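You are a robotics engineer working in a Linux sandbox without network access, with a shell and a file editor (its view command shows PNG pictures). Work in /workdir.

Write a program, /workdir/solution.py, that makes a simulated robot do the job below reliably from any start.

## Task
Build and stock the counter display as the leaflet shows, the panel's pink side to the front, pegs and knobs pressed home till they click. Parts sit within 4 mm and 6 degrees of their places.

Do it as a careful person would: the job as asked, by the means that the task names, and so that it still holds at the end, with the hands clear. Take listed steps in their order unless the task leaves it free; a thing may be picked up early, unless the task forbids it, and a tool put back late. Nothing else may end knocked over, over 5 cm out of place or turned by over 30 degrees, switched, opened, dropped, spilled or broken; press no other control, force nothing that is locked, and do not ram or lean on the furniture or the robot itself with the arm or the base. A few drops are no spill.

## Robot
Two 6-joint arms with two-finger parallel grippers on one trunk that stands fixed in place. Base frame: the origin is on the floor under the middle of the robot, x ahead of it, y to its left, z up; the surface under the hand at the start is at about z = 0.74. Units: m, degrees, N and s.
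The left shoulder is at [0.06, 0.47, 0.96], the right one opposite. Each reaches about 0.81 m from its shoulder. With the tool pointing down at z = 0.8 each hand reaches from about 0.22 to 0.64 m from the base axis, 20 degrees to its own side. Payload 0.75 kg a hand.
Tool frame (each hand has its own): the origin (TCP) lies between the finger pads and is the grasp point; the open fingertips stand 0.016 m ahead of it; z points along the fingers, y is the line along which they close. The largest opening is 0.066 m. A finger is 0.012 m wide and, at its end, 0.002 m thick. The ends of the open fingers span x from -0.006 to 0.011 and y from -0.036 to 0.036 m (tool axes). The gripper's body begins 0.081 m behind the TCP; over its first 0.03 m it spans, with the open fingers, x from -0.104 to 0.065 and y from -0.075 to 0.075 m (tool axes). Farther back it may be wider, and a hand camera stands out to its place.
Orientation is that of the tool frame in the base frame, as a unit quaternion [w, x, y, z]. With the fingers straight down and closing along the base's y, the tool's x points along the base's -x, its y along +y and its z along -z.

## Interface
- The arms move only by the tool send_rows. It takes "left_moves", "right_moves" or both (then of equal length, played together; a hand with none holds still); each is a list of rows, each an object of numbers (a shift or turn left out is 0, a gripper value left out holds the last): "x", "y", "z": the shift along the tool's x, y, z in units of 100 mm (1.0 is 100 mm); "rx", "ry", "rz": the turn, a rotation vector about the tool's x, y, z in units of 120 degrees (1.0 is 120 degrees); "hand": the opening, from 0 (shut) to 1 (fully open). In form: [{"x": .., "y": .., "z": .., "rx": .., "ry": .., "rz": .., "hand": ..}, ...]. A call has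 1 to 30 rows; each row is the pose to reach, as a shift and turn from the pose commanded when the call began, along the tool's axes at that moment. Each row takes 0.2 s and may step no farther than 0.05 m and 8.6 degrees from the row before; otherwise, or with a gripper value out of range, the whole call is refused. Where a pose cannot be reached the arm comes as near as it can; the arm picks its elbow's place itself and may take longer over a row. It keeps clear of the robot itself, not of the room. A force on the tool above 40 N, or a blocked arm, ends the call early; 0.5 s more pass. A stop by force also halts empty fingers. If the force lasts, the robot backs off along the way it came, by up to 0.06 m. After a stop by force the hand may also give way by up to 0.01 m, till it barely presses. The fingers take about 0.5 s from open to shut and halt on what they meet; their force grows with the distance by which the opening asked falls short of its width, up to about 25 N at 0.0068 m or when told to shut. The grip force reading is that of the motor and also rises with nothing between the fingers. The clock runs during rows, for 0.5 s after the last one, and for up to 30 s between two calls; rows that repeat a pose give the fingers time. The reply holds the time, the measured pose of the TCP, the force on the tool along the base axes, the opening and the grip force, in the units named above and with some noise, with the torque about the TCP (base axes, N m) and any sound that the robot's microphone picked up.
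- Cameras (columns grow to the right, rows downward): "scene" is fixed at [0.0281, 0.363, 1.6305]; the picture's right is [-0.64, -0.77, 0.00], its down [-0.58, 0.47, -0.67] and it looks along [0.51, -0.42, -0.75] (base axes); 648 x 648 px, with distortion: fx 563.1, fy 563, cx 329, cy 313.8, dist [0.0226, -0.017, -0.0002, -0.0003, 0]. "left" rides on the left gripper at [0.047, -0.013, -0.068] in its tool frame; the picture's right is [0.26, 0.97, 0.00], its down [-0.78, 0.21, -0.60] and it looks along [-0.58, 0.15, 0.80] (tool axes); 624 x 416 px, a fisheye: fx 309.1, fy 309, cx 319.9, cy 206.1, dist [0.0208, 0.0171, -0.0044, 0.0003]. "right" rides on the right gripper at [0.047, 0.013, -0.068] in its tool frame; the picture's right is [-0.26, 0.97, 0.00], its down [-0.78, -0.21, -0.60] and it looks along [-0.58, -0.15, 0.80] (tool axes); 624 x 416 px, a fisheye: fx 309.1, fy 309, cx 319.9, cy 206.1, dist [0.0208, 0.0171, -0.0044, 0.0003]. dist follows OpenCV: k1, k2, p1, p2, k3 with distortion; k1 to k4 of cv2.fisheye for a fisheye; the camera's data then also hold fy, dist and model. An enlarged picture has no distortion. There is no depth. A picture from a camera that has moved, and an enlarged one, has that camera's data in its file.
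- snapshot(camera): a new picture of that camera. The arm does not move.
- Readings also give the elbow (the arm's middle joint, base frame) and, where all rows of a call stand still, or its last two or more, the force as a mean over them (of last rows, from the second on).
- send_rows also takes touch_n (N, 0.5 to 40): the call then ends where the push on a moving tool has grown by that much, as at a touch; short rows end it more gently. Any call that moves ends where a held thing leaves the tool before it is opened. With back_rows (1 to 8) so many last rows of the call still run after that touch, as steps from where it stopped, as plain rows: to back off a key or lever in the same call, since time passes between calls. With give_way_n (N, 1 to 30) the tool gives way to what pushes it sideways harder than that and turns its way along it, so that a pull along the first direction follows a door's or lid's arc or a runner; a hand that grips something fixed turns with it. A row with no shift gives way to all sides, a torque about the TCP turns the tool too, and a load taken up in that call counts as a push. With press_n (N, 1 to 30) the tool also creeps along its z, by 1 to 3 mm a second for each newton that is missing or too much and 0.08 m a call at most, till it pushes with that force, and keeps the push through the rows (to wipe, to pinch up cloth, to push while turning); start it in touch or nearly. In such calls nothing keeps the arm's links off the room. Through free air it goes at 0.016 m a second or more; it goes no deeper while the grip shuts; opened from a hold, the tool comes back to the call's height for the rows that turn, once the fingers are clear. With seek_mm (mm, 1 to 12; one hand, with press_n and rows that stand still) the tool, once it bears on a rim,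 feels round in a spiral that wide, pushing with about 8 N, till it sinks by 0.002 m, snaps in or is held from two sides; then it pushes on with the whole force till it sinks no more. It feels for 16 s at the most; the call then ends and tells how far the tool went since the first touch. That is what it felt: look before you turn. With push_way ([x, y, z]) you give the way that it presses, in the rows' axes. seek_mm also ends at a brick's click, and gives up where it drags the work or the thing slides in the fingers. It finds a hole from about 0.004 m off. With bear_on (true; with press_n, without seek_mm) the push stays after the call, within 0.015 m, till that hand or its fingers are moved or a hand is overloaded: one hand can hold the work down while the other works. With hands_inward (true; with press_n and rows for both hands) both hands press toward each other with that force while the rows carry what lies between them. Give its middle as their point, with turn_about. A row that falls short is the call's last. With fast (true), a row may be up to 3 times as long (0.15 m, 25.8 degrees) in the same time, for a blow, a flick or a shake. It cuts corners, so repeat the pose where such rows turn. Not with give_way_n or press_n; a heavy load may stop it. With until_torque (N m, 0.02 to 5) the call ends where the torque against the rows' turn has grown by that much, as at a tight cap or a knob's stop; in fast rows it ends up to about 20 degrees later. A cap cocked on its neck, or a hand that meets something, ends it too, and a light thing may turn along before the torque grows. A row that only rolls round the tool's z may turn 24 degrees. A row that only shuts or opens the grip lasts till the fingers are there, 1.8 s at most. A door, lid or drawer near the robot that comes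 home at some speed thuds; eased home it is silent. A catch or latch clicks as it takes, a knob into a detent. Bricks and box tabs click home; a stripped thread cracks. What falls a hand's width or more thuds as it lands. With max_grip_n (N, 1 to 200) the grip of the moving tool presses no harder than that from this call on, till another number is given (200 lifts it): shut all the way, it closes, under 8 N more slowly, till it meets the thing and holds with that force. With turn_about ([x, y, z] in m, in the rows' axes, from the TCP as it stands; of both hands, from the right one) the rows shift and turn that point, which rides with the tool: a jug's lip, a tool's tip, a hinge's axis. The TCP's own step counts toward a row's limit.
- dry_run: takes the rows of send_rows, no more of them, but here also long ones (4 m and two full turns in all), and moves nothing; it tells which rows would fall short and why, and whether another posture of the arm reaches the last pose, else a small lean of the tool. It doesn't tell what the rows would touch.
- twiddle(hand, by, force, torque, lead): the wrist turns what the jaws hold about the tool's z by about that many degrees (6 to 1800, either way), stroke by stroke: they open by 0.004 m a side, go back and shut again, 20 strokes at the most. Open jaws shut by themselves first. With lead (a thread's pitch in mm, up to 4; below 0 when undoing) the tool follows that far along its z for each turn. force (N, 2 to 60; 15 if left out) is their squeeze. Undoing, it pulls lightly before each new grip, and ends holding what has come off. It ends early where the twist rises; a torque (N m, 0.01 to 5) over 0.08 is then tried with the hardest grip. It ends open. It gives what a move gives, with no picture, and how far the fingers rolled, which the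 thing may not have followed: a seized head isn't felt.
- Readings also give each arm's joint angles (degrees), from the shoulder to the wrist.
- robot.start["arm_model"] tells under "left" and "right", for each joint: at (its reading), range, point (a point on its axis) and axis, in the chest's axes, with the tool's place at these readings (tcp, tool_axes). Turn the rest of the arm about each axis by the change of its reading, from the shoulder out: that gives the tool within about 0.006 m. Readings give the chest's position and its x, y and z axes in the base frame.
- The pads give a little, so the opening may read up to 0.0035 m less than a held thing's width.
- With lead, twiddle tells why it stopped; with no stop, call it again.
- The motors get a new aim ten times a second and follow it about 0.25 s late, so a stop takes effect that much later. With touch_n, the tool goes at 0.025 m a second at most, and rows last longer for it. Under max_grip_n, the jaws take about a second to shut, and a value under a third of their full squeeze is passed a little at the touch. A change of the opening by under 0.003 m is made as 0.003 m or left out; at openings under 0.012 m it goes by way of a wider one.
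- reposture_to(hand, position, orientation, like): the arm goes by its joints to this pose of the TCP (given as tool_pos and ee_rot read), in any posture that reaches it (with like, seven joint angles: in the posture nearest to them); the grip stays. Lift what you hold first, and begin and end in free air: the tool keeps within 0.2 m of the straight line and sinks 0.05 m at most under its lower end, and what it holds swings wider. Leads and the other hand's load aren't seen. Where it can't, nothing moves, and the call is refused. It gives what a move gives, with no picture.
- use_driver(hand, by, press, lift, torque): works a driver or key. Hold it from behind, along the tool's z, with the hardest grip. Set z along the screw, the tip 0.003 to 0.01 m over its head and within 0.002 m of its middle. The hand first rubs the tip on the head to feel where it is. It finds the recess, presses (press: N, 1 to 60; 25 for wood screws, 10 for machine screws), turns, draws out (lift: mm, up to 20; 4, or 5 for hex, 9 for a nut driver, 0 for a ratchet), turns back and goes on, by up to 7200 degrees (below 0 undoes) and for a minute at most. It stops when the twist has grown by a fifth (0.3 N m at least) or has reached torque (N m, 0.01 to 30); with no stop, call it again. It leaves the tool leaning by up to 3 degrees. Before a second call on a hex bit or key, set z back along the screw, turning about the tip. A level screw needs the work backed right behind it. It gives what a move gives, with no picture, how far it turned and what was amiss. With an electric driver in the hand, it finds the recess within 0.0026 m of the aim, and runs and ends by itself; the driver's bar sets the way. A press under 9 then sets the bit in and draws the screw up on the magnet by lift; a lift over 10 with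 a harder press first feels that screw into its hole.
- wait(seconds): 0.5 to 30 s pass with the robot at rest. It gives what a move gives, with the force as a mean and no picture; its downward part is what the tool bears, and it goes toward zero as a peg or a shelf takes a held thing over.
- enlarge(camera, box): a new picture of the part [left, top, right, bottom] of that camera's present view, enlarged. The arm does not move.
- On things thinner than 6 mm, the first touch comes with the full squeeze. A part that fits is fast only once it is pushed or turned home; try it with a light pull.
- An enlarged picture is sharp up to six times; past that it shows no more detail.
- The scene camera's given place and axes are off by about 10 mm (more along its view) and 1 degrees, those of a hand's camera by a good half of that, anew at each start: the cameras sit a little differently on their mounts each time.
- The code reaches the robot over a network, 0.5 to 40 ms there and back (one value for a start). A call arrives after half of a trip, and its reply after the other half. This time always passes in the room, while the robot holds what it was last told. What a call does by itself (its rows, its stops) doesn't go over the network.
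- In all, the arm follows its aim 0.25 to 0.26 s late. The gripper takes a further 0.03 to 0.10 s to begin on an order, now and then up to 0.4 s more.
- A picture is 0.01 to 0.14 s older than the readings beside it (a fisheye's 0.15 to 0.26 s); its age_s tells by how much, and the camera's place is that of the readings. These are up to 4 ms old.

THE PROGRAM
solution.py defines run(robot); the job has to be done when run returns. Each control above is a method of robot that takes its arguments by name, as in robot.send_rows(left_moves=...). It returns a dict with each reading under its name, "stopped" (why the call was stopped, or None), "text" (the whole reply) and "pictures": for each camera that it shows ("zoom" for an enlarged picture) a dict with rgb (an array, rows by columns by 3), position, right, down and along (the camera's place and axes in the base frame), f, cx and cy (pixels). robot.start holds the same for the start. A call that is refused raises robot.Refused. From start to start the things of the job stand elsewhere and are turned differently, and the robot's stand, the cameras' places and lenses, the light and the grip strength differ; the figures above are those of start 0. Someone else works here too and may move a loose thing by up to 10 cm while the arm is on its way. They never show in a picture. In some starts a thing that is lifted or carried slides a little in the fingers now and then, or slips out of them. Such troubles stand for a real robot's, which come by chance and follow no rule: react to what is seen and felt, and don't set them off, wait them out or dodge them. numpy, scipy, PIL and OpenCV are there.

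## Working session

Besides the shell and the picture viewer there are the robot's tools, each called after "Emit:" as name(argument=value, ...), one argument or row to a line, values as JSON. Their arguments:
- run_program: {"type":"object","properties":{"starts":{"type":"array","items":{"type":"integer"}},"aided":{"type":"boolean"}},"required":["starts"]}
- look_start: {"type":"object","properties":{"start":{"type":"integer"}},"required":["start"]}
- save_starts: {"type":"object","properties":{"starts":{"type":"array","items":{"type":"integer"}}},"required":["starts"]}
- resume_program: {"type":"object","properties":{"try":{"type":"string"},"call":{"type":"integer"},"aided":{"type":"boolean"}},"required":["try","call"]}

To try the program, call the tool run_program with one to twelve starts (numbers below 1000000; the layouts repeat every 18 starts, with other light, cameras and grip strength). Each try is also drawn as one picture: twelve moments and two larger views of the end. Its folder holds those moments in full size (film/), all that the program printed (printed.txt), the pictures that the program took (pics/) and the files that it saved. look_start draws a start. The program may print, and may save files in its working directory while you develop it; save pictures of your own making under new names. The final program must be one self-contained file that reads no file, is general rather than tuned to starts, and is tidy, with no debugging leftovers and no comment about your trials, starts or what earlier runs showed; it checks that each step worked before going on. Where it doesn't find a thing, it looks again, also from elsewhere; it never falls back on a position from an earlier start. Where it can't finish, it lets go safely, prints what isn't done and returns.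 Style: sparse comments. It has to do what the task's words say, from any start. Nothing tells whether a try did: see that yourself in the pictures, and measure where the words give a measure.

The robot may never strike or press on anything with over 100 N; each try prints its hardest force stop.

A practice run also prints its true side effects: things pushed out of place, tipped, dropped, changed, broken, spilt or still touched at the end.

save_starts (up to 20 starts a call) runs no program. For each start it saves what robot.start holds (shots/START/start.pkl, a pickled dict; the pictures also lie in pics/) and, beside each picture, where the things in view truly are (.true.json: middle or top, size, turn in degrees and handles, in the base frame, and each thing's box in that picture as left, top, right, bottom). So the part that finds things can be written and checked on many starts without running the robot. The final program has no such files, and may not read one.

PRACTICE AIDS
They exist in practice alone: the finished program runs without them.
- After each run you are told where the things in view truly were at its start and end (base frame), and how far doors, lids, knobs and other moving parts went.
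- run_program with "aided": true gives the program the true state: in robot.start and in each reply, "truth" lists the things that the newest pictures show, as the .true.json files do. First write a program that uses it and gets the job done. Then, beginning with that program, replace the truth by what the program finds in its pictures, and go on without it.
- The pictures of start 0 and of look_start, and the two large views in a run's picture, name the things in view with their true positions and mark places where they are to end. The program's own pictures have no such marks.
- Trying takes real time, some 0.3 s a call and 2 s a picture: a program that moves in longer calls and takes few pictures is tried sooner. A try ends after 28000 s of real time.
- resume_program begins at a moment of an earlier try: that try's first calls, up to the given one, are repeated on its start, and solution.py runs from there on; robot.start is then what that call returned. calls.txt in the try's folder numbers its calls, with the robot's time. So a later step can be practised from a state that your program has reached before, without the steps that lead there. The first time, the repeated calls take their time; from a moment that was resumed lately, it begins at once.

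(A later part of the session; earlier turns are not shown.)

```bash
cd /workdir; cat src/05_arm.py src/06_motion.py
```

```text
# ---------------------------------------------------------------- an arm

UPPER, FOREARM, HAND = np.array([0.05955, 0, 0.3]), 0.3, 0.2
LIMITS = np.array([[-170, -100, 12, -165, 10, -170], [170, 68, 170, 165, 122, 170]]) * DEG
SAG = np.array([0, 1.44, 0.7, 5, 3.2, 5]) * DEG
FRICTION = np.array([0.13, 0.47, 0.35, 0.15, 0.2, 0.18]) * DEG
LOAD_FRICTION = np.array([0, 0.66, 0.1, 0, 0, 0]) * DEG
STIFFNESS = np.array([200, 200, 400, 56, 88, 56])
WANDER = variances(0.5, 0.12)
OPENING = 0.066
FINGER = finger_beads()


def leeway(q):
    """How far joints are from their limits, and from folding the gripper against the forearm."""
    folded = np.maximum(103 * DEG - q[..., 4], 100 * DEG - abs(q[..., 5]))
    return np.minimum(np.minimum(q - LIMITS[0], LIMITS[1] - q).min(-1), folded)


class Arm:
    """Kinematics and their errors. Joint angles are the motors' own unless they are called true."""

    def __init__(self, belief, side, start):
        self.belief, self.side, self.sign = belief, side, 1 if side == "left" else -1
        self.mirror = np.array([self.sign, 1, 1, self.sign, 1, self.sign])
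        self.shoulder = np.add(start["arm_model"][side]["point"][1], start["chest position"])
        self.slot = belief.enrol(self, 15)
        self.errors = np.zeros(15)  # each joint's offset, its give under weight, and the shoulder's shift
        belief.reset(self.slot, np.diag(np.r_[np.array([0.9, 0.4, 0.4, 3, 1.5, 3, 0, 0.3, 0.5, 4, 4, 4]) * DEG,
                                              [5 * MM] * 3] ** 2))
        self.palm = palm_beads(self.sign)
        self.load, self.held_width, self.opening, self.way_out = None, 0.0, OPENING, None
        self.read(start)
        self.command = self.flange(self.joints)
        self.drift, self.stick = np.zeros(6), np.zeros(6)  # what is learnt of the joints' sag and friction
        self.calls = np.inf  # since the commanded pose was last known for sure
        self.tool, self.camera = Body(belief, side + " tool"), Body(belief, side)
        self.tool.put(self.pose, WANDER, self)
        self.mount = inv(self.command) @ camera_pose(start["pictures"][side])
        self.camera.put(self.tool.pose @ self.mount, variances((4.5, 4.5, 9), 0.45), self.tool)

    def read(self, reply):
        w, x, y, z = reply[self.side + "_ee_rot"]
        reading = pose(reply[self.side + "_tool_pos"], Rotation.from_quat([x, y, z, w]).as_matrix())
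        angles = np.delete(reply[self.side + "_joint angles"], 2) * DEG * self.mirror
        reading[:3, :3] = between(reading, self.flange(angles), [0.4])[0, :3, :3]
        self.joints = self.refine(angles, reading)
        self.width = reply[self.side + "_grip_width"]
        self.wrench = np.r_[reply[self.side + "_wrist_force"], reply[self.side + "_torque"]]

    def refine(self, joints, reading):
        """The joints near the given ones that lead to a pose that was read."""
        for _ in range(2):
            now = self.flange(joints)
            miss = np.r_[(reading - now)[:3, 3], rotvec(reading[:3, :3] @ now[:3, :3].T)]
            slope = self.jacobian(joints)
            joints = joints + np.linalg.solve(slope.T @ slope + 1e-5 * np.eye(6), slope.T @ miss)
        return joints

    def chain(self, q):
        """The points and directions of the six axes, and the tool's pose."""
        r1 = spin(2, -q[..., 0])
        r2 = r1 @ spin(1, q[..., 1])
        r3 = r2 @ spin(1, q[..., 2])
        r5 = r3 @ spin(2, -q[..., 3]) @ spin(1, q[..., 4])
        elbow = self.shoulder + r2 @ UPPER
        wrist = elbow + FOREARM * r3[..., 2]
        shoulder = np.broadcast_to(self.shoulder, elbow.shape)
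        points = np.stack([shoulder, shoulder, elbow, wrist, wrist, wrist], -2)
        axes = np.stack([-r1[..., 2], r1[..., 1], r1[..., 1], -r3[..., 2], r5[..., 1], -r5[..., 2]], -2)
        return points, axes, pose(wrist + HAND * r5[..., 2], r5 @ spin(2, -q[..., 5]))

    def flange(self, q):
        return self.chain(q)[2]

    def jacobian(self, q, point=None):
        points, axes, tool = self.chain(q)
        return np.vstack([np.cross(axes, (tool[:3, 3] if point is None else point) - points).T, axes.T])

    def weight(self, q):
        """The torque of the arm's own weight about each joint, in a measure of its own."""
        points, axes, tool = self.chain(q)
        masses = (points[..., 2, :], 1.0, 2), (points[..., 3, :], 0.7, 5), (apply(tool, (-0.012, 0, -0.12)), 1.0, 6)
        return sum(mass * (np.arange(6) < n) * (axes * np.cross(at[..., None, :] - points, -Z)).sum(-1)
                   for at, mass, n in masses)

    def true(self, q):
        return q + self.errors[:6] + self.errors[6:12] * self.weight(q)

    @property
    def pose(self):
        return shifted(self.flange(self.true(self.joints)), self.errors[12:])

    def slope(self):
        rows = np.zeros((6, len(self.belief.cov)))
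        turns = self.jacobian(self.true(self.joints), -self.errors[12:])
        rows[:, self.slot] = np.hstack([turns, turns * self.weight(self.joints), np.eye(6, 3)])
        return rows

    def correct(self, step):
        self.errors = self.errors + step

    def wander(self, since):
        """Lets the part of the tool's error that no joint explains change with the way gone."""
        keep = np.exp(-abs(self.joints - since).sum() / 1.2)
        self.belief.rewrite(self.tool.slot, keep * np.eye(len(self.belief.cov))[self.tool.slot])
        self.tool.local = nudge(keep * offset(np.eye(4), self.tool.local))
        self.tool.loosen((1 - keep ** 2) * WANDER)

    def tool_at(self, q):
        return shifted(self.flange(self.true(q)), self.errors[12:]) @ self.tool.local

    def solve(self, goal):
        """The joints that bring the tool to its true poses, and the slack (reachable if positive)."""
        goal = goal @ inv(self.tool.local)
        way = goal[..., :3, 3] - HAND * goal[..., :3, 2] - self.shoulder - self.errors[12:]
        upper, crank, span = norm(UPPER), np.arctan2(UPPER[0], UPPER[2]), norm(way)
        bend = np.arccos(np.clip((span ** 2 - upper ** 2 - FOREARM ** 2) / (2 * upper * FOREARM), -1, 1))
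        q1, q3 = -bearing(way), bend + crank
        q2 = np.arctan2(norm(way[..., :2]), way[..., 2]) - crank \
            - np.arctan2(FOREARM * np.sin(bend), upper + FOREARM * np.cos(bend))
        r = spin(1, -q2 - q3) @ spin(2, q1) @ goal[..., :3, :3]
        true = np.stack([q1, q2, q3, -bearing(r[..., :2, 2]), np.arccos(np.clip(r[..., 2, 2], -1, 1)),
                         -np.arctan2(r[..., 2, 1], -r[..., 2, 0])], -1)
        q = 2 * true - self.true(true)
        return q, np.minimum(leeway(q), (upper + FOREARM - 0.002 - span) / 0.06)

    def play(self, q):
        return FRICTION + self.stick + LOAD_FRICTION * abs(self.weight(q))

    def rest(self, q):
        """The command under which the joints stay at q without leaning on their friction."""
        return q - SAG * self.weight(q) + self.drift

    def give(self, q, force):
        """What the command has to add for the tool to push with a force, and a torque if one follows it."""
        return self.jacobian(q)[:len(force)].T @ force / STIFFNESS

    def guess_command(self):
        """Takes the commanded pose to be what the motors' torques tell."""
        self.command, self.calls = self.flange(self.rest(self.joints) - self.give(self.joints, self.wrench)), np.inf

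    def hand_beads(self, width):
        finger = FINGER + [0, width / 2, 0, 0]
        return np.vstack([finger, finger * [1, -1, 1, 1], self.palm])

    def beads(self, q, width=None, load=None):
        """Centres and radii of spheres that fill the arm and, if given, spheres that ride on the tool."""
        points, _, tool = self.chain(self.true(q))
        hand = self.hand_beads(self.width if width is None else width)
        hand = hand if load is None else np.vstack([hand, load])
        shoulder, elbow, wrist = (points[..., k:k + 1, :] for k in (1, 2, 3))
        links = [shoulder + np.linspace(0, 1, 5)[:, None] * (elbow - shoulder),
                 elbow + np.linspace(0.12, 0.9, 8)[:, None] * (wrist - elbow)]
        centres = np.concatenate(links + [apply(tool @ self.tool.local, hand[:, :3])], -2)
        return centres + self.errors[12:], np.r_[0.07, 0.06, 0.06, 0.065, 0.05, [0.038] * 8, hand[:, 3]]

    def load_beads(self):
        if self.load:
            return np.column_stack([apply(self.load.local, self.load.beads[:, :3]), self.load.beads[:, 3]])

# ---------------------------------------------------------------- moving

EFFORT = np.array([0.55, 0.5, 0.4, 0.2, 0.22, 0.14])  # metres of way that a radian of each joint counts for
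HARDLY = np.array([0.02, 0.03, 0.04, 0.2, 0.08, 0.2]) * DEG
MARGIN = 0.022
STRETCHED = 46 * DEG
PLATFORM_X, PLATFORM_Z = 0.185, 0.84
PLATFORM = Solid(grid((-1, PLATFORM_X), (-1, 1), (0, PLATFORM_Z)))  # what the robot stands on


def eased(length):
    """Shares of a way that is `length` full steps long, slow at both ends."""
    steps = np.r_[0.5, np.ones(max(0, int(np.ceil(length - 1.45)))), 0.6, 0.27, 0.1]
    return np.cumsum(steps) / steps.sum()


def strides(poses, step, turn_step):
    """The length of each move between poses, in steps of the given sizes."""
    turns = norm(rotvec(np.swapaxes(poses[:-1, :3, :3], 1, 2) @ poses[1:, :3, :3]))
    return np.maximum(norm(np.diff(poses[:, :3, 3], axis=0)) / step, turns / turn_step)


class Mover:
    """Drives the arms and keeps them off what is known of the room."""

    daring = 0  # the margins shrink with it, once a step has found no way

    def __init__(self, robot):
        self.robot = robot
        self.belief = Belief()
        self.left, self.right = self.arms = [Arm(self.belief, side, robot.start) for side in ("left", "right")]
        self.things, self.fixtures = [], []
        self.heard = ""

    def other(self, arm):
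        return self.right if arm is self.left else self.left

    # ------------------------------------------------------------ clearance

    def obstacles(self, skip=()):
        return [(body.shape, body.pose) for body in self.things + self.fixtures if body.known and body not in skip]

    def gaps(self, centres, radii, skip=(), arm=None, most=0.05, floor=TABLE):
        """For each set of spheres, its smallest gap to the room and to the given arm."""
        points = centres.reshape(-1, 3)
        sizes = np.broadcast_to(radii, centres.shape[:-1]).ravel()
        x, _, z = points.T
        gap = np.minimum(np.minimum(z - floor, np.maximum(x - PLATFORM_X, z - PLATFORM_Z)) - sizes, most)

        def within(low, high):
            near = np.flatnonzero((z < high[2] + sizes + most) & (z > low[2] - sizes - most))
            reach = (sizes[near] + most)[:, None]
            return near[((points[near] > low - reach) & (points[near] < high + reach)).all(1)]

        for shape, place in self.obstacles(skip):
            corners = apply(place, np.vstack([solid.corners for solid in shape.solids]))
            near = within(corners.min(0), corners.max(0))
            if len(near):
                gap[near] = np.minimum(gap[near], shape.distance(apply(inv(place), points[near])) - sizes[near])
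        if arm:
            theirs, their_radii = arm.beads(arm.joints)
            for part in np.array_split(np.arange(len(theirs)), [5, 13]):
                reach = their_radii[part, None]
                near = within((theirs[part] - reach).min(0), (theirs[part] + reach).max(0))
                if len(near):
                    apart = (cdist(points[near], theirs[part]) - their_radii[part]).min(1)
                    gap[near] = np.minimum(gap[near], apart - sizes[near] - 0.008)
        return gap.reshape(centres.shape[:-1]).min(-1)

    def clearance(self, arm, q, width=None, load=None, skip=(), alone=False):
        centres, radii = arm.beads(q, width, load)
        return self.gaps(centres, radii, [*skip, arm.load], None if alone else self.other(arm))

    def route(self, arm, goal, width):
        """Corner points of a free way in joint space, if one is found."""
        ends = np.array([arm.joints, goal])
        load = arm.load_beads()
        room = self.clearance(arm, ends, width, load)
        tools = arm.tool_at(ends)

        def reach(a, b):
            """How far the straight way from a to b is free."""
            q = np.linspace(a, b, int(norm((b - a) * EFFORT) / 0.012) + 2)
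            gone = cdist(arm.tool_at(q)[:, :3, 3], tools[:, :3, 3])
            needed = np.minimum((room - 0.002 + gone / (4 + self.daring)).min(1), MARGIN - 0.003 * self.daring)
            free = (leeway(q) > min(0, leeway(ends).min() - 0.01)) & (self.clearance(arm, q, width, load) >= needed)
            return b if free.all() else q[max(0, int(0.8 * (free.argmin() - 1)))]

        def grow(tree, towards):
            nearest = tree[norm((np.array([way[-1] for way in tree]) - towards) * EFFORT).argmin()]
            tree.append(nearest + [reach(nearest[-1], towards)])
            return tree[-1]

        def length(way):
            return norm(np.diff(way, axis=0) * EFFORT).sum() + 0.05 * len(way)

        if reach(ends[0], goal) is goal:
            return [goal]
        trees, found = [[[ends[0]]], [[ends[1]]]], []
        for k in range(500):
            up, back, inward = RNG.uniform(0, (0.25, 0.1, 0.1)) * RNG.uniform(0.2, 1)
            tool = tools[k % 2]
            aside = shifted(tool, up * Z - back * tool[:3, 2] + inward * unit((arm.shoulder - tool[:3, 3]) * [1, 1, 0]))
            drawn = ends[0] + RNG.uniform(0, 1, 6) * (ends[1] - ends[0]) + RNG.normal((0, -0.3, -0.1, 0, 0, 0), 0.3)
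            first = grow(trees[k % 2], arm.solve(aside)[0] if k < 8 or k % 6 < 2 else drawn)
            second = grow(trees[1 - k % 2], first[-1])
            if second[-1] is first[-1]:
                found.append((first + second[-2::-1])[::1 - 2 * (k % 2)])
            if found and k > 16:
                break
        else:
            return None
        way = min(found, key=length)
        for _ in range(12 * len(way)):
            i, j = np.sort(RNG.choice(len(way) - 1, 2, replace=False)) if len(way) > 2 else (0, 0)
            a = way[i] + RNG.choice((0, 0, 0.5)) * (way[i + 1] - way[i])
            b = way[j] + RNG.choice((1, 1, 0.5)) * (way[j + 1] - way[j])
            corners = np.round(way[:i + 1] + [a, b] + way[j + 1:], 9)
            shorter = [corner for corner, _ in itertools.groupby(map(tuple, corners))]
            if length(shorter) < length(way) - 1e-6 and reach(a, b) is b:
                way = list(np.array(shorter))
        return way[1:]

    # ------------------------------------------------------------ commands

    def take(self, reply):
        for arm in self.arms:
            before = arm.joints
            arm.read(reply)
            arm.wander(before)
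        self.heard += reply["text"]

    def send(self, arm, commands, hand=None, **options):
        """Plays joint commands as rows. Returns whether they all ran."""
        poses = [arm.command]
        for goal in arm.flange(np.array(commands)):
            n = int(strides(np.array([poses[-1], goal]), 0.049, 8.4 * DEG)[0]) + 1
            poses += list(between(poses[-1], goal, np.arange(1, n + 1) / n))
        while len(poses) > 1:
            twists = np.array([offset(poses[0], goal) for goal in poses[1:31]])
            twists = twists[:np.argmax(np.r_[norm(twists[:, 3:]) > 160 * DEG, True])]
            rows = [dict(zip(("x", "y", "z", "rx", "ry", "rz"), map(float, np.r_[t[:3] * 10, t[3:] / (120 * DEG)])))
                    for t in twists]
            if hand is not None:
                rows[0]["hand"] = float(np.clip(hand / OPENING, 0, 1))
            reply = self.robot.send_rows(**{arm.side + "_moves": rows}, **options)
            self.take(reply)
            poses = poses[len(rows):]
            arm.command, arm.calls = poses[0], arm.calls + 1
            if reply["stopped"] or "stopped in row" in reply["text"]:
                for either in self.arms:
                    either.command, either.calls = either.flange(either.rest(either.joints)), np.inf
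                return False
            if "out of reach" in reply["text"]:
                arm.guess_command()
                return False
        return True

    def follow(self, arm, path, force=None, hand=None, rest=False):
        """Leads the joints along a path, ahead of their sag and friction."""
        path = np.array(path)
        start, way = arm.joints, np.zeros(6)
        commands = []
        forces = np.zeros((len(path), 1)) + (np.zeros(3) if force is None else force)
        for before, q, push in zip([start, *path], path, forces):
            way = np.where(abs(q - before) > 2e-5, np.sign(q - before), way)
            commands.append(arm.rest(q) + way * arm.play(q) + arm.give(q, push))
        done = self.send(arm, commands + commands[-1:] + [arm.rest(path[-1])] * rest, hand)
        if done and force is None:
            moved = abs(path[-1] - path[max(-len(path), -5)]) > 0.8 * DEG
            arm.drift = arm.drift + 0.4 * moved * np.clip(path[-1] - arm.joints, -0.6 * DEG, 0.6 * DEG)
        return done

    def resume(self, arm):
        """Makes the commanded pose known again."""
        goal = arm.flange(arm.rest(arm.joints) - arm.drift)
        x, y, z, w = Rotation.from_matrix(goal[:3, :3]).as_quat()
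        try:
            self.take(self.robot.reposture_to(hand=arm.side, position=goal[:3, 3].tolist(), orientation=[w, x, y, z],
                                              like=np.insert(arm.joints * arm.mirror / DEG, 2, 0).tolist()))
        except self.robot.Refused:
            return
        arm.command, arm.drift, arm.calls = goal, np.zeros(6), 0

    def draw_in(self, arm):
        """Bends an outstretched elbow. Friction feigns a great force there, unless shoulder and elbow move in turn."""
        bend = STRETCHED - arm.joints[2]
        steps = arm.joints + bend * np.array([[0, 0, 0, 0, 0, 0], [0, -0.7, 0, 0, 0, 0], [0, -0.7, 1, 0, 0, 0]])
        wrists = arm.chain(arm.true(steps))[0][:, 3]
        steps[1:, 3:] = arm.solve(shifted(arm.tool.pose, wrists[1:] - wrists[0]))[0][:, 3:]
        path = np.vstack([a + eased(bend / (3 * DEG))[:, None] * (b - a) for a, b in zip(steps, steps[1:])])
        room = self.clearance(arm, np.vstack([arm.joints, path]), None, arm.load_beads())
        if leeway(path).min() > 0 and room.min() > min(room[0] - 0.002, MARGIN):
            self.follow(arm, path)

    def travel(self, arm, goal, hand=None, way_made=True):
        """Goes round the obstacles to a pose or to joint angles. Empty fingers narrow before it, or widen after it."""
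        hand = arm.width if hand is None or arm.load else hand
        width = min(hand, arm.width)
        if np.ndim(goal) == 2:
            goal, slack = arm.solve(goal)
            if slack < -0.03 - 0.01 * self.daring:
                raise NoWay(f"out of the {arm.side} arm's reach")
        for _ in range(4):
            if arm.joints[2] < min(STRETCHED - 4 * DEG, goal[2] - 10 * DEG):
                self.draw_in(arm)
            if arm.calls > 15:
                self.resume(arm)
            way, path = self.route(arm, goal, width), [arm.joints]
            if not way and not self.other(arm).load and way_made:
                self.park(self.other(arm), False)
                way = self.route(arm, goal, width)
            if not way:
                raise NoWay(f"no free way for the {arm.side} arm")
            for corner in way:
                poses = arm.flange(np.linspace(path[-1], corner, 20))
                length = max(19 * strides(poses, 0.043, 7.5 * DEG).max(), abs(corner - path[-1]).max() / (9 * DEG))
                path += list(path[-1] + eased(length)[:, None] * (corner - path[-1]))
            if self.follow(arm, path[1:], hand=hand if width < arm.width else None, rest=True):
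                if hand > width + 0.003:
                    self.grip(arm, hand)
                return
            self.check_hold(arm)
            if arm.joints[2] > STRETCHED + 5 * DEG:
                break
        raise Trouble(f"the {arm.side} arm was stopped on its way")

    def line(self, arm, goal, step=0.012, force=None):
        """Moves the tool straight to a true pose, with a force behind it if one is given."""
        start = arm.tool.pose
        length = strides(np.array([start, goal]), step, min(step / 0.18, 7 * DEG))[0]
        path, slack = arm.solve(between(start, goal, eased(length)))
        if slack[-1] < -0.12:
            raise Trouble(f"out of the {arm.side} arm's reach")
        return self.follow(arm, path, force)

    def ease(self, arm, goal, step=0.003, force=np.zeros(3), learn=0.15):
        """A short, exact move. Joints that hardly have to turn keep their command; the others' misses are noted."""
        start, q = arm.joints, arm.solve(goal)[0]
        way = np.sign(q - start) * (abs(q - start) > HARDLY)
        first, last = (np.where(way.astype(bool) | force.any(), arm.rest(k) + way * arm.play(k) + arm.give(k, force),
                                arm.refine(start, arm.command)) for k in (start, q))
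        shares = eased(norm((goal - arm.tool.pose)[:3, 3]) / step)
        done = self.send(arm, first + shares[1:, None] * (last - first))
        miss = learn * abs(way) * np.clip(q - arm.joints, -0.5 * DEG, 0.5 * DEG)
        arm.drift, arm.stick = arm.drift + miss, np.clip(arm.stick + way * miss, -0.7 * FRICTION, FRICTION)
        return done

    def settle(self, arm, goal, point, tolerance, lean, tries, loose=None):
        """Corrects the tool till a point of it is where `goal` has it; along `loose` it matters less.
        Gives up where that makes things worse. Returns the distance that is left."""
        stretch, best = np.eye(3) - (0 if loose is None else 0.7 * np.outer(loose, loose)), np.inf
        for done in itertools.count():
            q, now = arm.joints, arm.tool.pose
            miss, tilt = stretch @ (apply(goal, point) - apply(now, point)), rotvec(goal[:3, :3] @ now[:3, :3].T)
            best = min(best, norm(miss))
            if norm(miss) < tolerance and norm(tilt) < lean or done == tries or norm(miss) > 2 * best + 0.002:
                return norm(miss)
            slope = arm.jacobian(arm.true(q), apply(now, point) - arm.errors[12:])
            weight = 0.6 * tolerance / lean
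            rows = np.vstack([stretch @ slope[:3], weight * slope[3:]])
            wish = np.r_[miss, weight * tilt * (norm(tilt) > 0.6 * lean)]
            step = np.linalg.solve(rows.T @ rows + np.diag([1e-5, 1e-3, 1e-5, 2e-3, 2e-3, 1e-4]), rows.T @ wish)
            step *= abs(step) * norm(rows.T) > 0.25 * tolerance
            held = arm.refine(q, arm.command) - arm.rest(q)
            edge = np.sign(step) * arm.play(q)
            held = np.where((edge - held) * step > 0, held + 0.85 * (edge - held), held)
            if not self.send(arm, [arm.rest(q) + held + step] * 2):
                return np.inf

    def grip(self, arm, width, force=None):
        options = {} if force is None else {"max_grip_n": force}
        self.send(arm, [arm.refine(arm.joints, arm.command)], width, **options)

    def check_hold(self, arm):
        if arm.load and (arm.width < arm.held_width - 0.0035 or arm.width < 0.0003):
            part, arm.load = arm.load, None
            part.attach(None)
            raise Lost(part)

    def relax(self, arm):
        """Takes the push off the tool."""
        self.send(arm, [arm.rest(arm.joints)] * 2)

    def park(self, arm, way_made=True):
        self.travel(arm, aim((0.27, 0.45 * arm.sign, 1.07), 0, 5 * DEG), way_made=way_made)
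```

```bash
cd /workdir; ./l 076_start101 170 | grep -v "^#" | sed -n '/STEP leftknob/,/CHECKPOINT leftknob/p' | grep -v "eased" | head -90
```

```text
STEP leftknob t=1566.0 08:50:40
GRASP knob left [3.8 0.0 -2.9] z [0.94 0.00 -0.34] x [0.34 0.00 0.94] -0.19
  > at knob [0.5 -0.2 0.3][0.2 0.1 -0.2] [28 44 86 -31 62 127]
  > lift 0 [-0.2 0.4 8.3]
  > lift 0 [-0.4 0.6 16.0]
  > lift 0 [0.4 -1.1 46.1]
  > regarded knob aside [-0.4 -3.4 -0.0] gaps [17.9] sd [1.34 1.48 0.56] tilt [-5.9 -1.5 -7.9]
  > across [-0.66 -0.75 0.01] [0.48 -0.88 0.01]
  > seen knob aside [0.0 1.3 0.0] gaps [10.1] sd [0.50 0.82 0.26] tilt [2.0 -0.1 0.7]
  > tracked [0.59 57.31] [0.91 91.51]
  > seen knob aside [-0.6 1.7 0.0] gaps [10.7] sd [1.33 1.45 0.30] tilt [1.3 -3.5 -1.4]
  > pecked knob aside [-0.2 -0.2 0.0] gaps [-5.2] sd [1.33 1.53 0.46] tilt [-0.0 -0.2 0.1]
  > tracked [0.58 56.09] [0.88 88.47]
  > seen knob aside [-1.6 -1.9 0.0] gaps [-3.8] sd [1.75 1.89 0.59] tilt [-6.5 -8.0 -2.1]
  > lead [0.6 1.0 -0.0]
  > tracked [0.52 49.74] [0.83 84.26]
  > seen knob aside [-2.7 -1.1 0.0] gaps [9.3] sd [1.84 2.00 0.79] tilt [-9.6 -11.0 -2.1]
  > pecked knob aside [2.8 -0.6 -0.0] gaps [3.0] sd [1.85 2.18 0.71] tilt [0.3 -1.0 0.4]
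  > tracked [0.47 48.29] [0.55 58.04]
  > seen knob aside [-0.5 -0.2 0.0] gaps [4.3] sd [1.84 2.11 0.26] tilt [0.9 -1.4 0.0]
  > lead [0.9 0.8 -0.0]
  > across [-0.66 -0.75 0.02] [0.48 -0.87 -0.00]
  > tracked [0.33 32.27] [0.00 0.00]
  > seen knob aside [-0.6 -1.4 0.0] gaps [9.9] sd [1.79 2.03 0.49] tilt [-0.2 0.2 -0.4]
  > tracked [0.50 49.41] [0.00 0.00]
  > seen knob aside [0.3 -3.7 0.0] gaps [9.7] sd [1.62 1.81 0.24] tilt [-0.3 0.3 -0.7]
  > pecked knob aside [3.4 0.1 -0.0] gaps [4.3] sd [1.60 1.88 0.43] tilt [0.9 -1.3 0.8]
  > tracked [0.52 50.66] [0.56 60.16]
  > seen knob aside [0.4 -0.3 -0.0] gaps [4.3] sd [1.52 1.75 0.24] tilt [1.3 -1.5 1.0]
  > lead [0.7 0.7 -0.0]
  > tracked [0.50 49.60] [0.00 0.00]
  > seen knob aside [0.5 -1.2 -0.0] gaps [10.0] sd [1.47 1.64 0.23] tilt [-0.7 -0.3 -0.2]
  > pecked knob aside [2.8 -1.0 -0.0] gaps [3.8] sd [1.47 1.68 0.41] tilt [0.7 -1.2 0.5]
  > tracked [0.44 42.54] [0.56 47.65]
  > seen knob aside [-0.4 -0.9 0.0] gaps [3.9] sd [1.52 1.82 0.76] tilt [1.6 -1.2 0.6]
  > lead [0.5 0.6 -0.0]
  > across [-0.66 -0.75 0.02] [0.54 -0.83 -0.11]
  > tracked [0.38 32.16] [0.00 0.00]
  > seen knob aside [3.7 0.3 -0.1] gaps [10.9] sd [1.60 1.83 0.85] tilt [-0.2 -0.1 -0.1]
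  > tracked [0.49 50.53] [0.50 49.65]
  > seen knob aside [4.5 -1.2 -0.0] gaps [9.9] sd [1.43 1.56 0.27] tilt [-0.5 -0.6 -0.9]
  > pecked knob aside [2.9 -0.8 -0.0] gaps [3.2] sd [1.41 1.61 0.42] tilt [0.9 -1.0 0.5]
  > tracked [0.40 40.21] [0.56 48.79]
  > seen knob aside [-0.6 -0.5 0.0] gaps [3.2] sd [1.47 1.76 0.77] tilt [1.8 -1.0 0.5]
  > lead [0.6 0.4 -0.0]
  > tracked [0.44 46.26] [0.53 45.39]
  > seen knob aside [3.2 -0.8 -0.0] gaps [9.8] sd [1.51 1.78 0.86] tilt [-1.0 0.0 -0.1]
  > pecked knob aside [3.9 -1.0 -0.0] gaps [3.1] sd [1.51 1.81 0.90] tilt [0.7 -1.1 0.7]
  > tracked [0.36 37.38] [0.56 48.99]
  > seen knob aside [0.4 -0.9 -0.0] gaps [3.1] sd [1.55 1.95 1.11] tilt [1.7 -1.1 0.8]
  > lead [0.5 0.4 -0.0]
  > across [-0.67 -0.74 0.02] [0.61 -0.79 -0.04]
  > tracked [0.33 28.82] [0.00 0.00]
  > seen knob aside [5.0 0.1 -0.1] gaps [11.1] sd [1.61 1.95 1.15] tilt [-0.6 -0.1 0.0]
  > tracked [0.49 47.83] [0.55 57.65]
  > seen knob aside [5.9 -1.3 -0.1] gaps [10.4] sd [1.37 1.57 0.27] tilt [-1.0 -0.4 0.4]
  > pecked knob aside [3.0 -0.7 -0.0] gaps [2.7] sd [1.38 1.61 0.46] tilt [0.7 -1.1 0.6]
  > tracked [0.42 42.43] [0.59 49.33]
  > seen knob aside [0.1 -0.6 -0.0] gaps [2.7] sd [1.44 1.76 0.78] tilt [1.4 -1.0 0.7]
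  > lead [0.1 0.7 0.0]
  > tracked [0.44 42.94] [0.60 51.25]
  > seen knob aside [2.5 -0.9 -0.0] gaps [10.2] sd [1.48 1.77 0.86] tilt [-0.6 -0.0 -0.1]
  > pecked knob aside [2.1 -0.8 -0.0] gaps [2.4] sd [1.48 1.80 0.90] tilt [0.8 -0.8 0.3]
  > tracked [0.44 40.79] [0.58 57.69]
  > seen knob aside [0.2 -0.7 -0.0] gaps [2.5] sd [1.53 1.93 1.10] tilt [1.3 -0.8 0.3]
  > lead [0.2 1.0 -0.0]
the knob does not go in
  > regarded knob aside [4.6 -6.1 -0.1] gaps [21.7] sd [0.86 0.68 0.60] tilt [13.7 -3.1 4.9]
  > across [-0.74 -0.67 0.05] [0.54 -0.84 0.00]
  > tracked [0.36 30.52] [0.00 0.00]
  > seen knob aside [1.1 -0.2 -0.0] gaps [11.2] sd [0.88 0.71 0.76] tilt [0.1 0.0 0.0]
  > tracked [0.42 41.45] [0.00 0.00]
  > seen knob aside [0.7 -0.4 -0.0] gaps [13.4] sd [0.81 0.70 0.76] tilt [0.1 0.0 0.0]
  > pecked knob aside [-2.0 -2.4 0.0] gaps [1.9] sd [0.81 0.70 0.77] tilt [1.2 -0.5 -0.0]
  > tracked [0.44 41.59] [0.52 55.97]
  > seen knob aside [-2.1 -2.4 0.0] gaps [1.9] sd [1.09 0.76 1.03] tilt [1.2 -0.5 0.0]
  > lead [1.0 0.7 -0.0]
  > tracked [0.44 41.43] [0.00 0.00]
  > seen knob aside [1.4 0.7 -0.0] gaps [10.5] sd [1.12 0.77 1.06] tilt [0.1 0.1 0.2]
  > pecked knob aside [-0.4 -1.3 0.0] gaps [0.7] sd [1.12 0.77 1.06] tilt [0.6 -0.5 0.1]
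  > tracked [0.48 45.14] [0.82 82.24]
  > seen knob aside [3.5 -3.5 0.0] gaps [1.7] sd [1.86 1.79 0.32] tilt [7.4 12.2 1.6]
  > lead [-0.5 1.1 -0.0]
  > across [-0.73 -0.68 0.06] [0.52 -0.85 -0.05]
  > seen knob aside [-1.2 0.2 -0.0] gaps [7.9] sd [0.46 0.65 0.25] tilt [2.0 -1.1 4.1]
  > seen knob aside [-1.2 0.4 0.0] gaps [7.0] sd [0.24 0.27 0.18] tilt [2.3 -1.1 4.2]
  > pecked knob aside [-7.7 1.2 0.0] gaps [-2.1] sd [0.35 0.37 0.31] tilt [1.5 -1.2 2.3]
  > tracked [0.49 44.84] [0.83 80.05]
  > seen knob aside [-3.9 0.6 -0.0] gaps [-1.1] sd [1.54 1.25 0.33] tilt [2.3 9.2 -1.0]
  > lead [1.0 0.7 -0.0]
```

```bash
cd /workdir; for s in 100 98; do ./l 076_start$s 170 | grep -v "^#" | sed -n '/STEP rightknob/,/CHECKPOINT rightknob/p' | grep -v "eased\|lift 0" | head -60; done
```

```text
STEP rightknob t=1708.3 08:52:09
GRASP knob left [2.8 -1.2 -4.1] z [0.70 -0.31 -0.64] x [-0.59 0.26 -0.77] -0.83
  > at knob [0.4 -0.7 0.2][-0.0 -0.2 -0.1] [7 35 113 47 57 -143]
  > regarded knob aside [1.4 -7.9 -0.0] gaps [22.1] sd [0.60 1.98 0.53] tilt [-5.7 -9.6 1.1]
  > across [0.17 -0.98 0.06] [-0.98 -0.16 -0.13]
  > tracked [0.54 45.25] [0.93 83.27]
  > seen knob aside [-0.2 1.7 0.0] gaps [-3.7] sd [1.76 0.40 0.37] tilt [3.1 0.0 -0.1]
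  > seen knob aside [0.3 1.9 -0.0] gaps [-6.1] sd [0.25 0.27 0.17] tilt [3.0 0.9 -0.5]
  > seen knob aside [1.7 0.6 -0.0] gaps [8.9] sd [0.27 0.55 0.20] tilt [-0.0 0.6 -0.8]
  > pecked knob aside [0.0 -0.3 -0.0] gaps [-0.5] sd [0.40 0.60 0.36] tilt [0.1 -0.2 -0.1]
  > seen knob aside [0.1 -0.4 -0.0] gaps [-0.4] sd [0.29 0.89 0.21] tilt [0.1 0.8 -0.6]
  > lead [-0.3 -0.1 0.0]
  > across [0.17 -0.98 0.06] [-0.97 -0.17 -0.20]
  > seen knob aside [-0.4 0.7 0.0] gaps [12.5] sd [1.35 0.36 0.39] tilt [0.1 -0.2 -0.3]
  > seen knob aside [-0.9 0.8 0.0] gaps [15.5] sd [0.28 0.29 0.19] tilt [-0.1 -0.4 -0.4]
  > pecked knob aside [0.9 -0.8 -0.0] gaps [-7.9] sd [0.39 0.40 0.35] tilt [-0.0 -0.2 0.2]
  > seen knob aside [0.6 -0.8 -0.0] gaps [-7.7] sd [0.27 0.77 0.21] tilt [0.2 0.5 0.0]
  > press 2.0 2.0 [0.2 -1.2 0.4] None [16 -25 4] None [-6.7 3.0 -23.0]
  > press 4.5 4.5 [-0.3 0.1 0.3] None [17 -25 8] None [-8.9 4.7 -29.4]
  > press 7.0 7.0 [-1.0 1.7 0.2] None [-1 2 0] None [3.5 0.2 5.8]
  > press 9.5 9.5 [-1.0 1.9 0.3] None [11 -15 9] None [-6.4 3.4 -14.7]
  > press 12.0 12.0 [-1.9 1.8 -0.0] None [-6 9 3] None [4.4 -2.5 15.9]
the knob does not click
  > regarded knob aside [0.1 -1.4 -0.0] gaps [22.0] sd [0.75 1.73 0.44] tilt [-1.9 -2.3 -0.0]
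  > across [0.34 -0.94 0.06] [-0.95 -0.32 -0.01]
  > seen knob aside [0.2 2.4 -0.0] gaps [12.8] sd [0.88 0.38 0.23] tilt [0.7 -0.1 0.7]
  > seen knob aside [0.6 2.4 -0.0] gaps [16.2] sd [0.26 0.27 0.18] tilt [0.3 -0.5 0.3]
  > pecked knob aside [0.1 0.8 -0.0] gaps [-4.9] sd [0.35 0.36 0.31] tilt [0.1 -0.1 -0.2]
  > seen knob aside [0.1 0.8 -0.0] gaps [-4.3] sd [0.35 0.74 0.21] tilt [0.5 0.8 -0.1]
  > press 2.0 2.0 [-0.1 0.6 -1.3] None [15 -24 3] None [-5.3 5.4 -23.5]
  > press 4.5 4.5 [-0.5 0.5 -2.4] None [16 -23 6] None [-8.7 4.4 -24.8]
  > press 7.0 7.0 [-0.9 0.9 -2.6] None [4 -6 3] None [-1.5 1.1 -6.0]
  > press 9.5 9.5 [-1.5 1.4 -2.3] None [11 -16 8] None [-5.4 4.5 -14.2]
  > press 12.0 12.0 [-1.8 1.8 -2.4] None [3 -3 7] None [-1.6 0.9 -0.2]
  > press 14.5 14.5 [-1.0 2.1 -2.6] None [4 -4 9] None [-2.3 0.6 1.0]
  > press 17.0 17.0 [-1.3 2.4 -2.6] None [1 2 10] None [-1.5 -0.9 5.0]
  > press 19.5 19.5 [-1.7 2.7 -2.7] None [5 -7 16] None [-1.7 2.9 -3.8]
  > press 22.0 22.0 [-2.5 3.1 -3.6] None [-8 12 10] None [6.5 -2.8 23.1]
  > left knob 0.81 90 [0.3 -0.0 0.8][0.1 0.3 -0.0]
CHECKPOINT rightknob 990
STEP rightknob t=1833.3 08:54:51
GRASP knob left [-2.1 -1.5 -4.6] z [-0.52 -0.38 -0.77] x [-0.62 -0.45 0.64] -2.41
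  > at knob [0.4 0.2 -0.1][-0.1 0.3 -0.2] [18 40 104 35 70 33]
  > regarded knob aside [1.7 -3.4 -0.0] gaps [21.9] sd [0.54 1.59 0.51] tilt [0.2 1.8 0.3]
  > across [0.15 -0.99 0.05] [-0.97 -0.15 -0.18]
  > seen knob aside [-0.5 -0.3 0.0] gaps [14.7] sd [0.99 0.30 0.28] tilt [-0.3 -0.1 0.3]
  > seen knob aside [-0.9 -0.4 0.0] gaps [17.7] sd [0.27 0.27 0.19] tilt [-0.8 0.3 -0.7]
  > pecked knob aside [0.0 -0.2 0.0] gaps [-6.9] sd [0.38 0.40 0.35] tilt [0.2 -0.2 -0.3]
  > seen knob aside [0.1 -0.1 -0.0] gaps [-6.7] sd [0.26 0.76 0.21] tilt [0.8 -1.4 -0.2]
  > press 2.0 2.0 [-0.0 0.3 4.8] None [-6 10 -7] None [5.9 -2.7 16.9]
  > press 4.5 4.5 [-0.1 0.7 4.7] None [2 -3 -2] None [1.5 0.9 1.5]
  > press 7.0 7.0 [-0.9 0.9 4.0] None [4 -5 2] None [-1.6 0.7 -1.5]
  > press 9.5 9.5 [-0.9 2.1 1.6] None [-5 10 -2] None [2.3 -3.5 17.5]
  > press 12.0 12.0 [-0.7 1.3 -0.6] None [7 -11 8] None [-3.4 3.6 -11.1]
the knob does not click
  > regarded knob aside [0.1 -3.7 0.0] gaps [18.6] sd [0.69 1.49 0.51] tilt [-4.7 6.4 0.8]
  > across [-0.31 -0.95 0.03] [0.75 -0.66 -0.01]
  > seen knob aside [-4.1 4.5 0.0] gaps [6.7] sd [0.75 0.68 0.25] tilt [-2.2 -0.1 1.0]
  > tracked [0.51 51.06] [0.80 85.07]
  > seen knob aside [-4.4 1.1 0.0] gaps [5.8] sd [0.68 1.70 0.39] tilt [2.7 6.6 -1.8]
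  > pecked knob aside [-5.4 6.9 0.0] gaps [-6.6] sd [0.76 1.79 0.55] tilt [0.0 0.0 -0.3]
  > tracked [0.36 32.03] [0.00 0.00]
  > seen knob aside [-8.6 6.9 0.2] gaps [-6.6] sd [0.84 1.91 0.88] tilt [-0.8 -0.3 -0.4]
  > lead [0.9 -0.7 -0.0]
out of the left arm's reach
no way to set the knob down
GRASP knob left [-3.1 0.0 -4.1] z [-0.77 0.00 -0.64] x [0.64 0.00 -0.77] -1.56
  > at knob [-1.2 0.2 -1.1][-0.2 0.4 0.2] [27 49 88 21 92 -161]
  > regarded knob aside [5.9 -0.8 -0.1] gaps [16.6] sd [0.81 1.37 0.40] tilt [0.8 0.2 -0.2]
  > across [-0.45 -0.89 -0.01] [-0.97 0.26 0.00]
  > tracked [0.56 46.50] [0.88 73.37]
  > seen knob aside [0.8 -0.2 -0.0] gaps [16.9] sd [1.78 0.48 0.28] tilt [-1.7 1.0 3.2]
  > seen knob aside [-1.4 -0.5 0.0] gaps [21.9] sd [0.30 0.27 0.20] tilt [-1.4 1.4 4.1]
  > pecked knob aside [0.5 0.7 -0.0] gaps [-7.8] sd [0.51 0.50 0.46] tilt [-0.0 -0.0 0.1]
  > seen knob aside [0.1 0.7 -0.0] gaps [-7.1] sd [0.37 0.62 0.20] tilt [-0.3 -0.6 2.1]
  > press 2.0 2.0 [-0.1 -0.1 -0.5] None [1 0 8] None [-0.4 1.1 6.2]
  > press 4.5 4.5 [-0.6 -0.5 -0.5] None [-7 12 6] None [4.7 -1.4 22.0]
  > press 7.0 7.0 [-0.2 -0.5 -0.8] None [1 2 12] None [-1.9 0.2 6.3]
  > press 9.5 9.5 [-0.3 -0.7 -1.9] None [6 -7 19] None [-4.4 3.7 -8.7]
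  > left knob 0.82 89 [0.1 0.4 1.1][-0.4 -0.4 0.0]
CHECKPOINT rightknob 1030
```

```bash
cd /workdir; grep -n "CHECKPOINT header\|CHECKPOINT leftknob" runs/076_start101/log.txt; ls runs/076_start101/ov | sort -n | awk -F_ '$1>765 && $1<850' | tr '\n' ' '
```

```text
1595:CHECKPOINT header 811
2264:CHECKPOINT leftknob 1044
0785_158_r.jpg 0786_159_l.jpg 0791_160_r.jpg 0792_161_r.jpg 0796_162_r.jpg 0797_163_r.jpg 0803_164_r.jpg 0804_165_r.jpg 0806_166_r.jpg 0807_167_r.jpg 0811_168_r.jpg 0815_169_l.jpg 0817_170_l.jpg 0826_171_r.jpg 0827_172_l.jpg 0831_173_r.jpg 0835_174_r.jpg 0838_175_r.jpg 0841_176_r.jpg 0844_177_r.jpg 0849_178_r.jpg 
```

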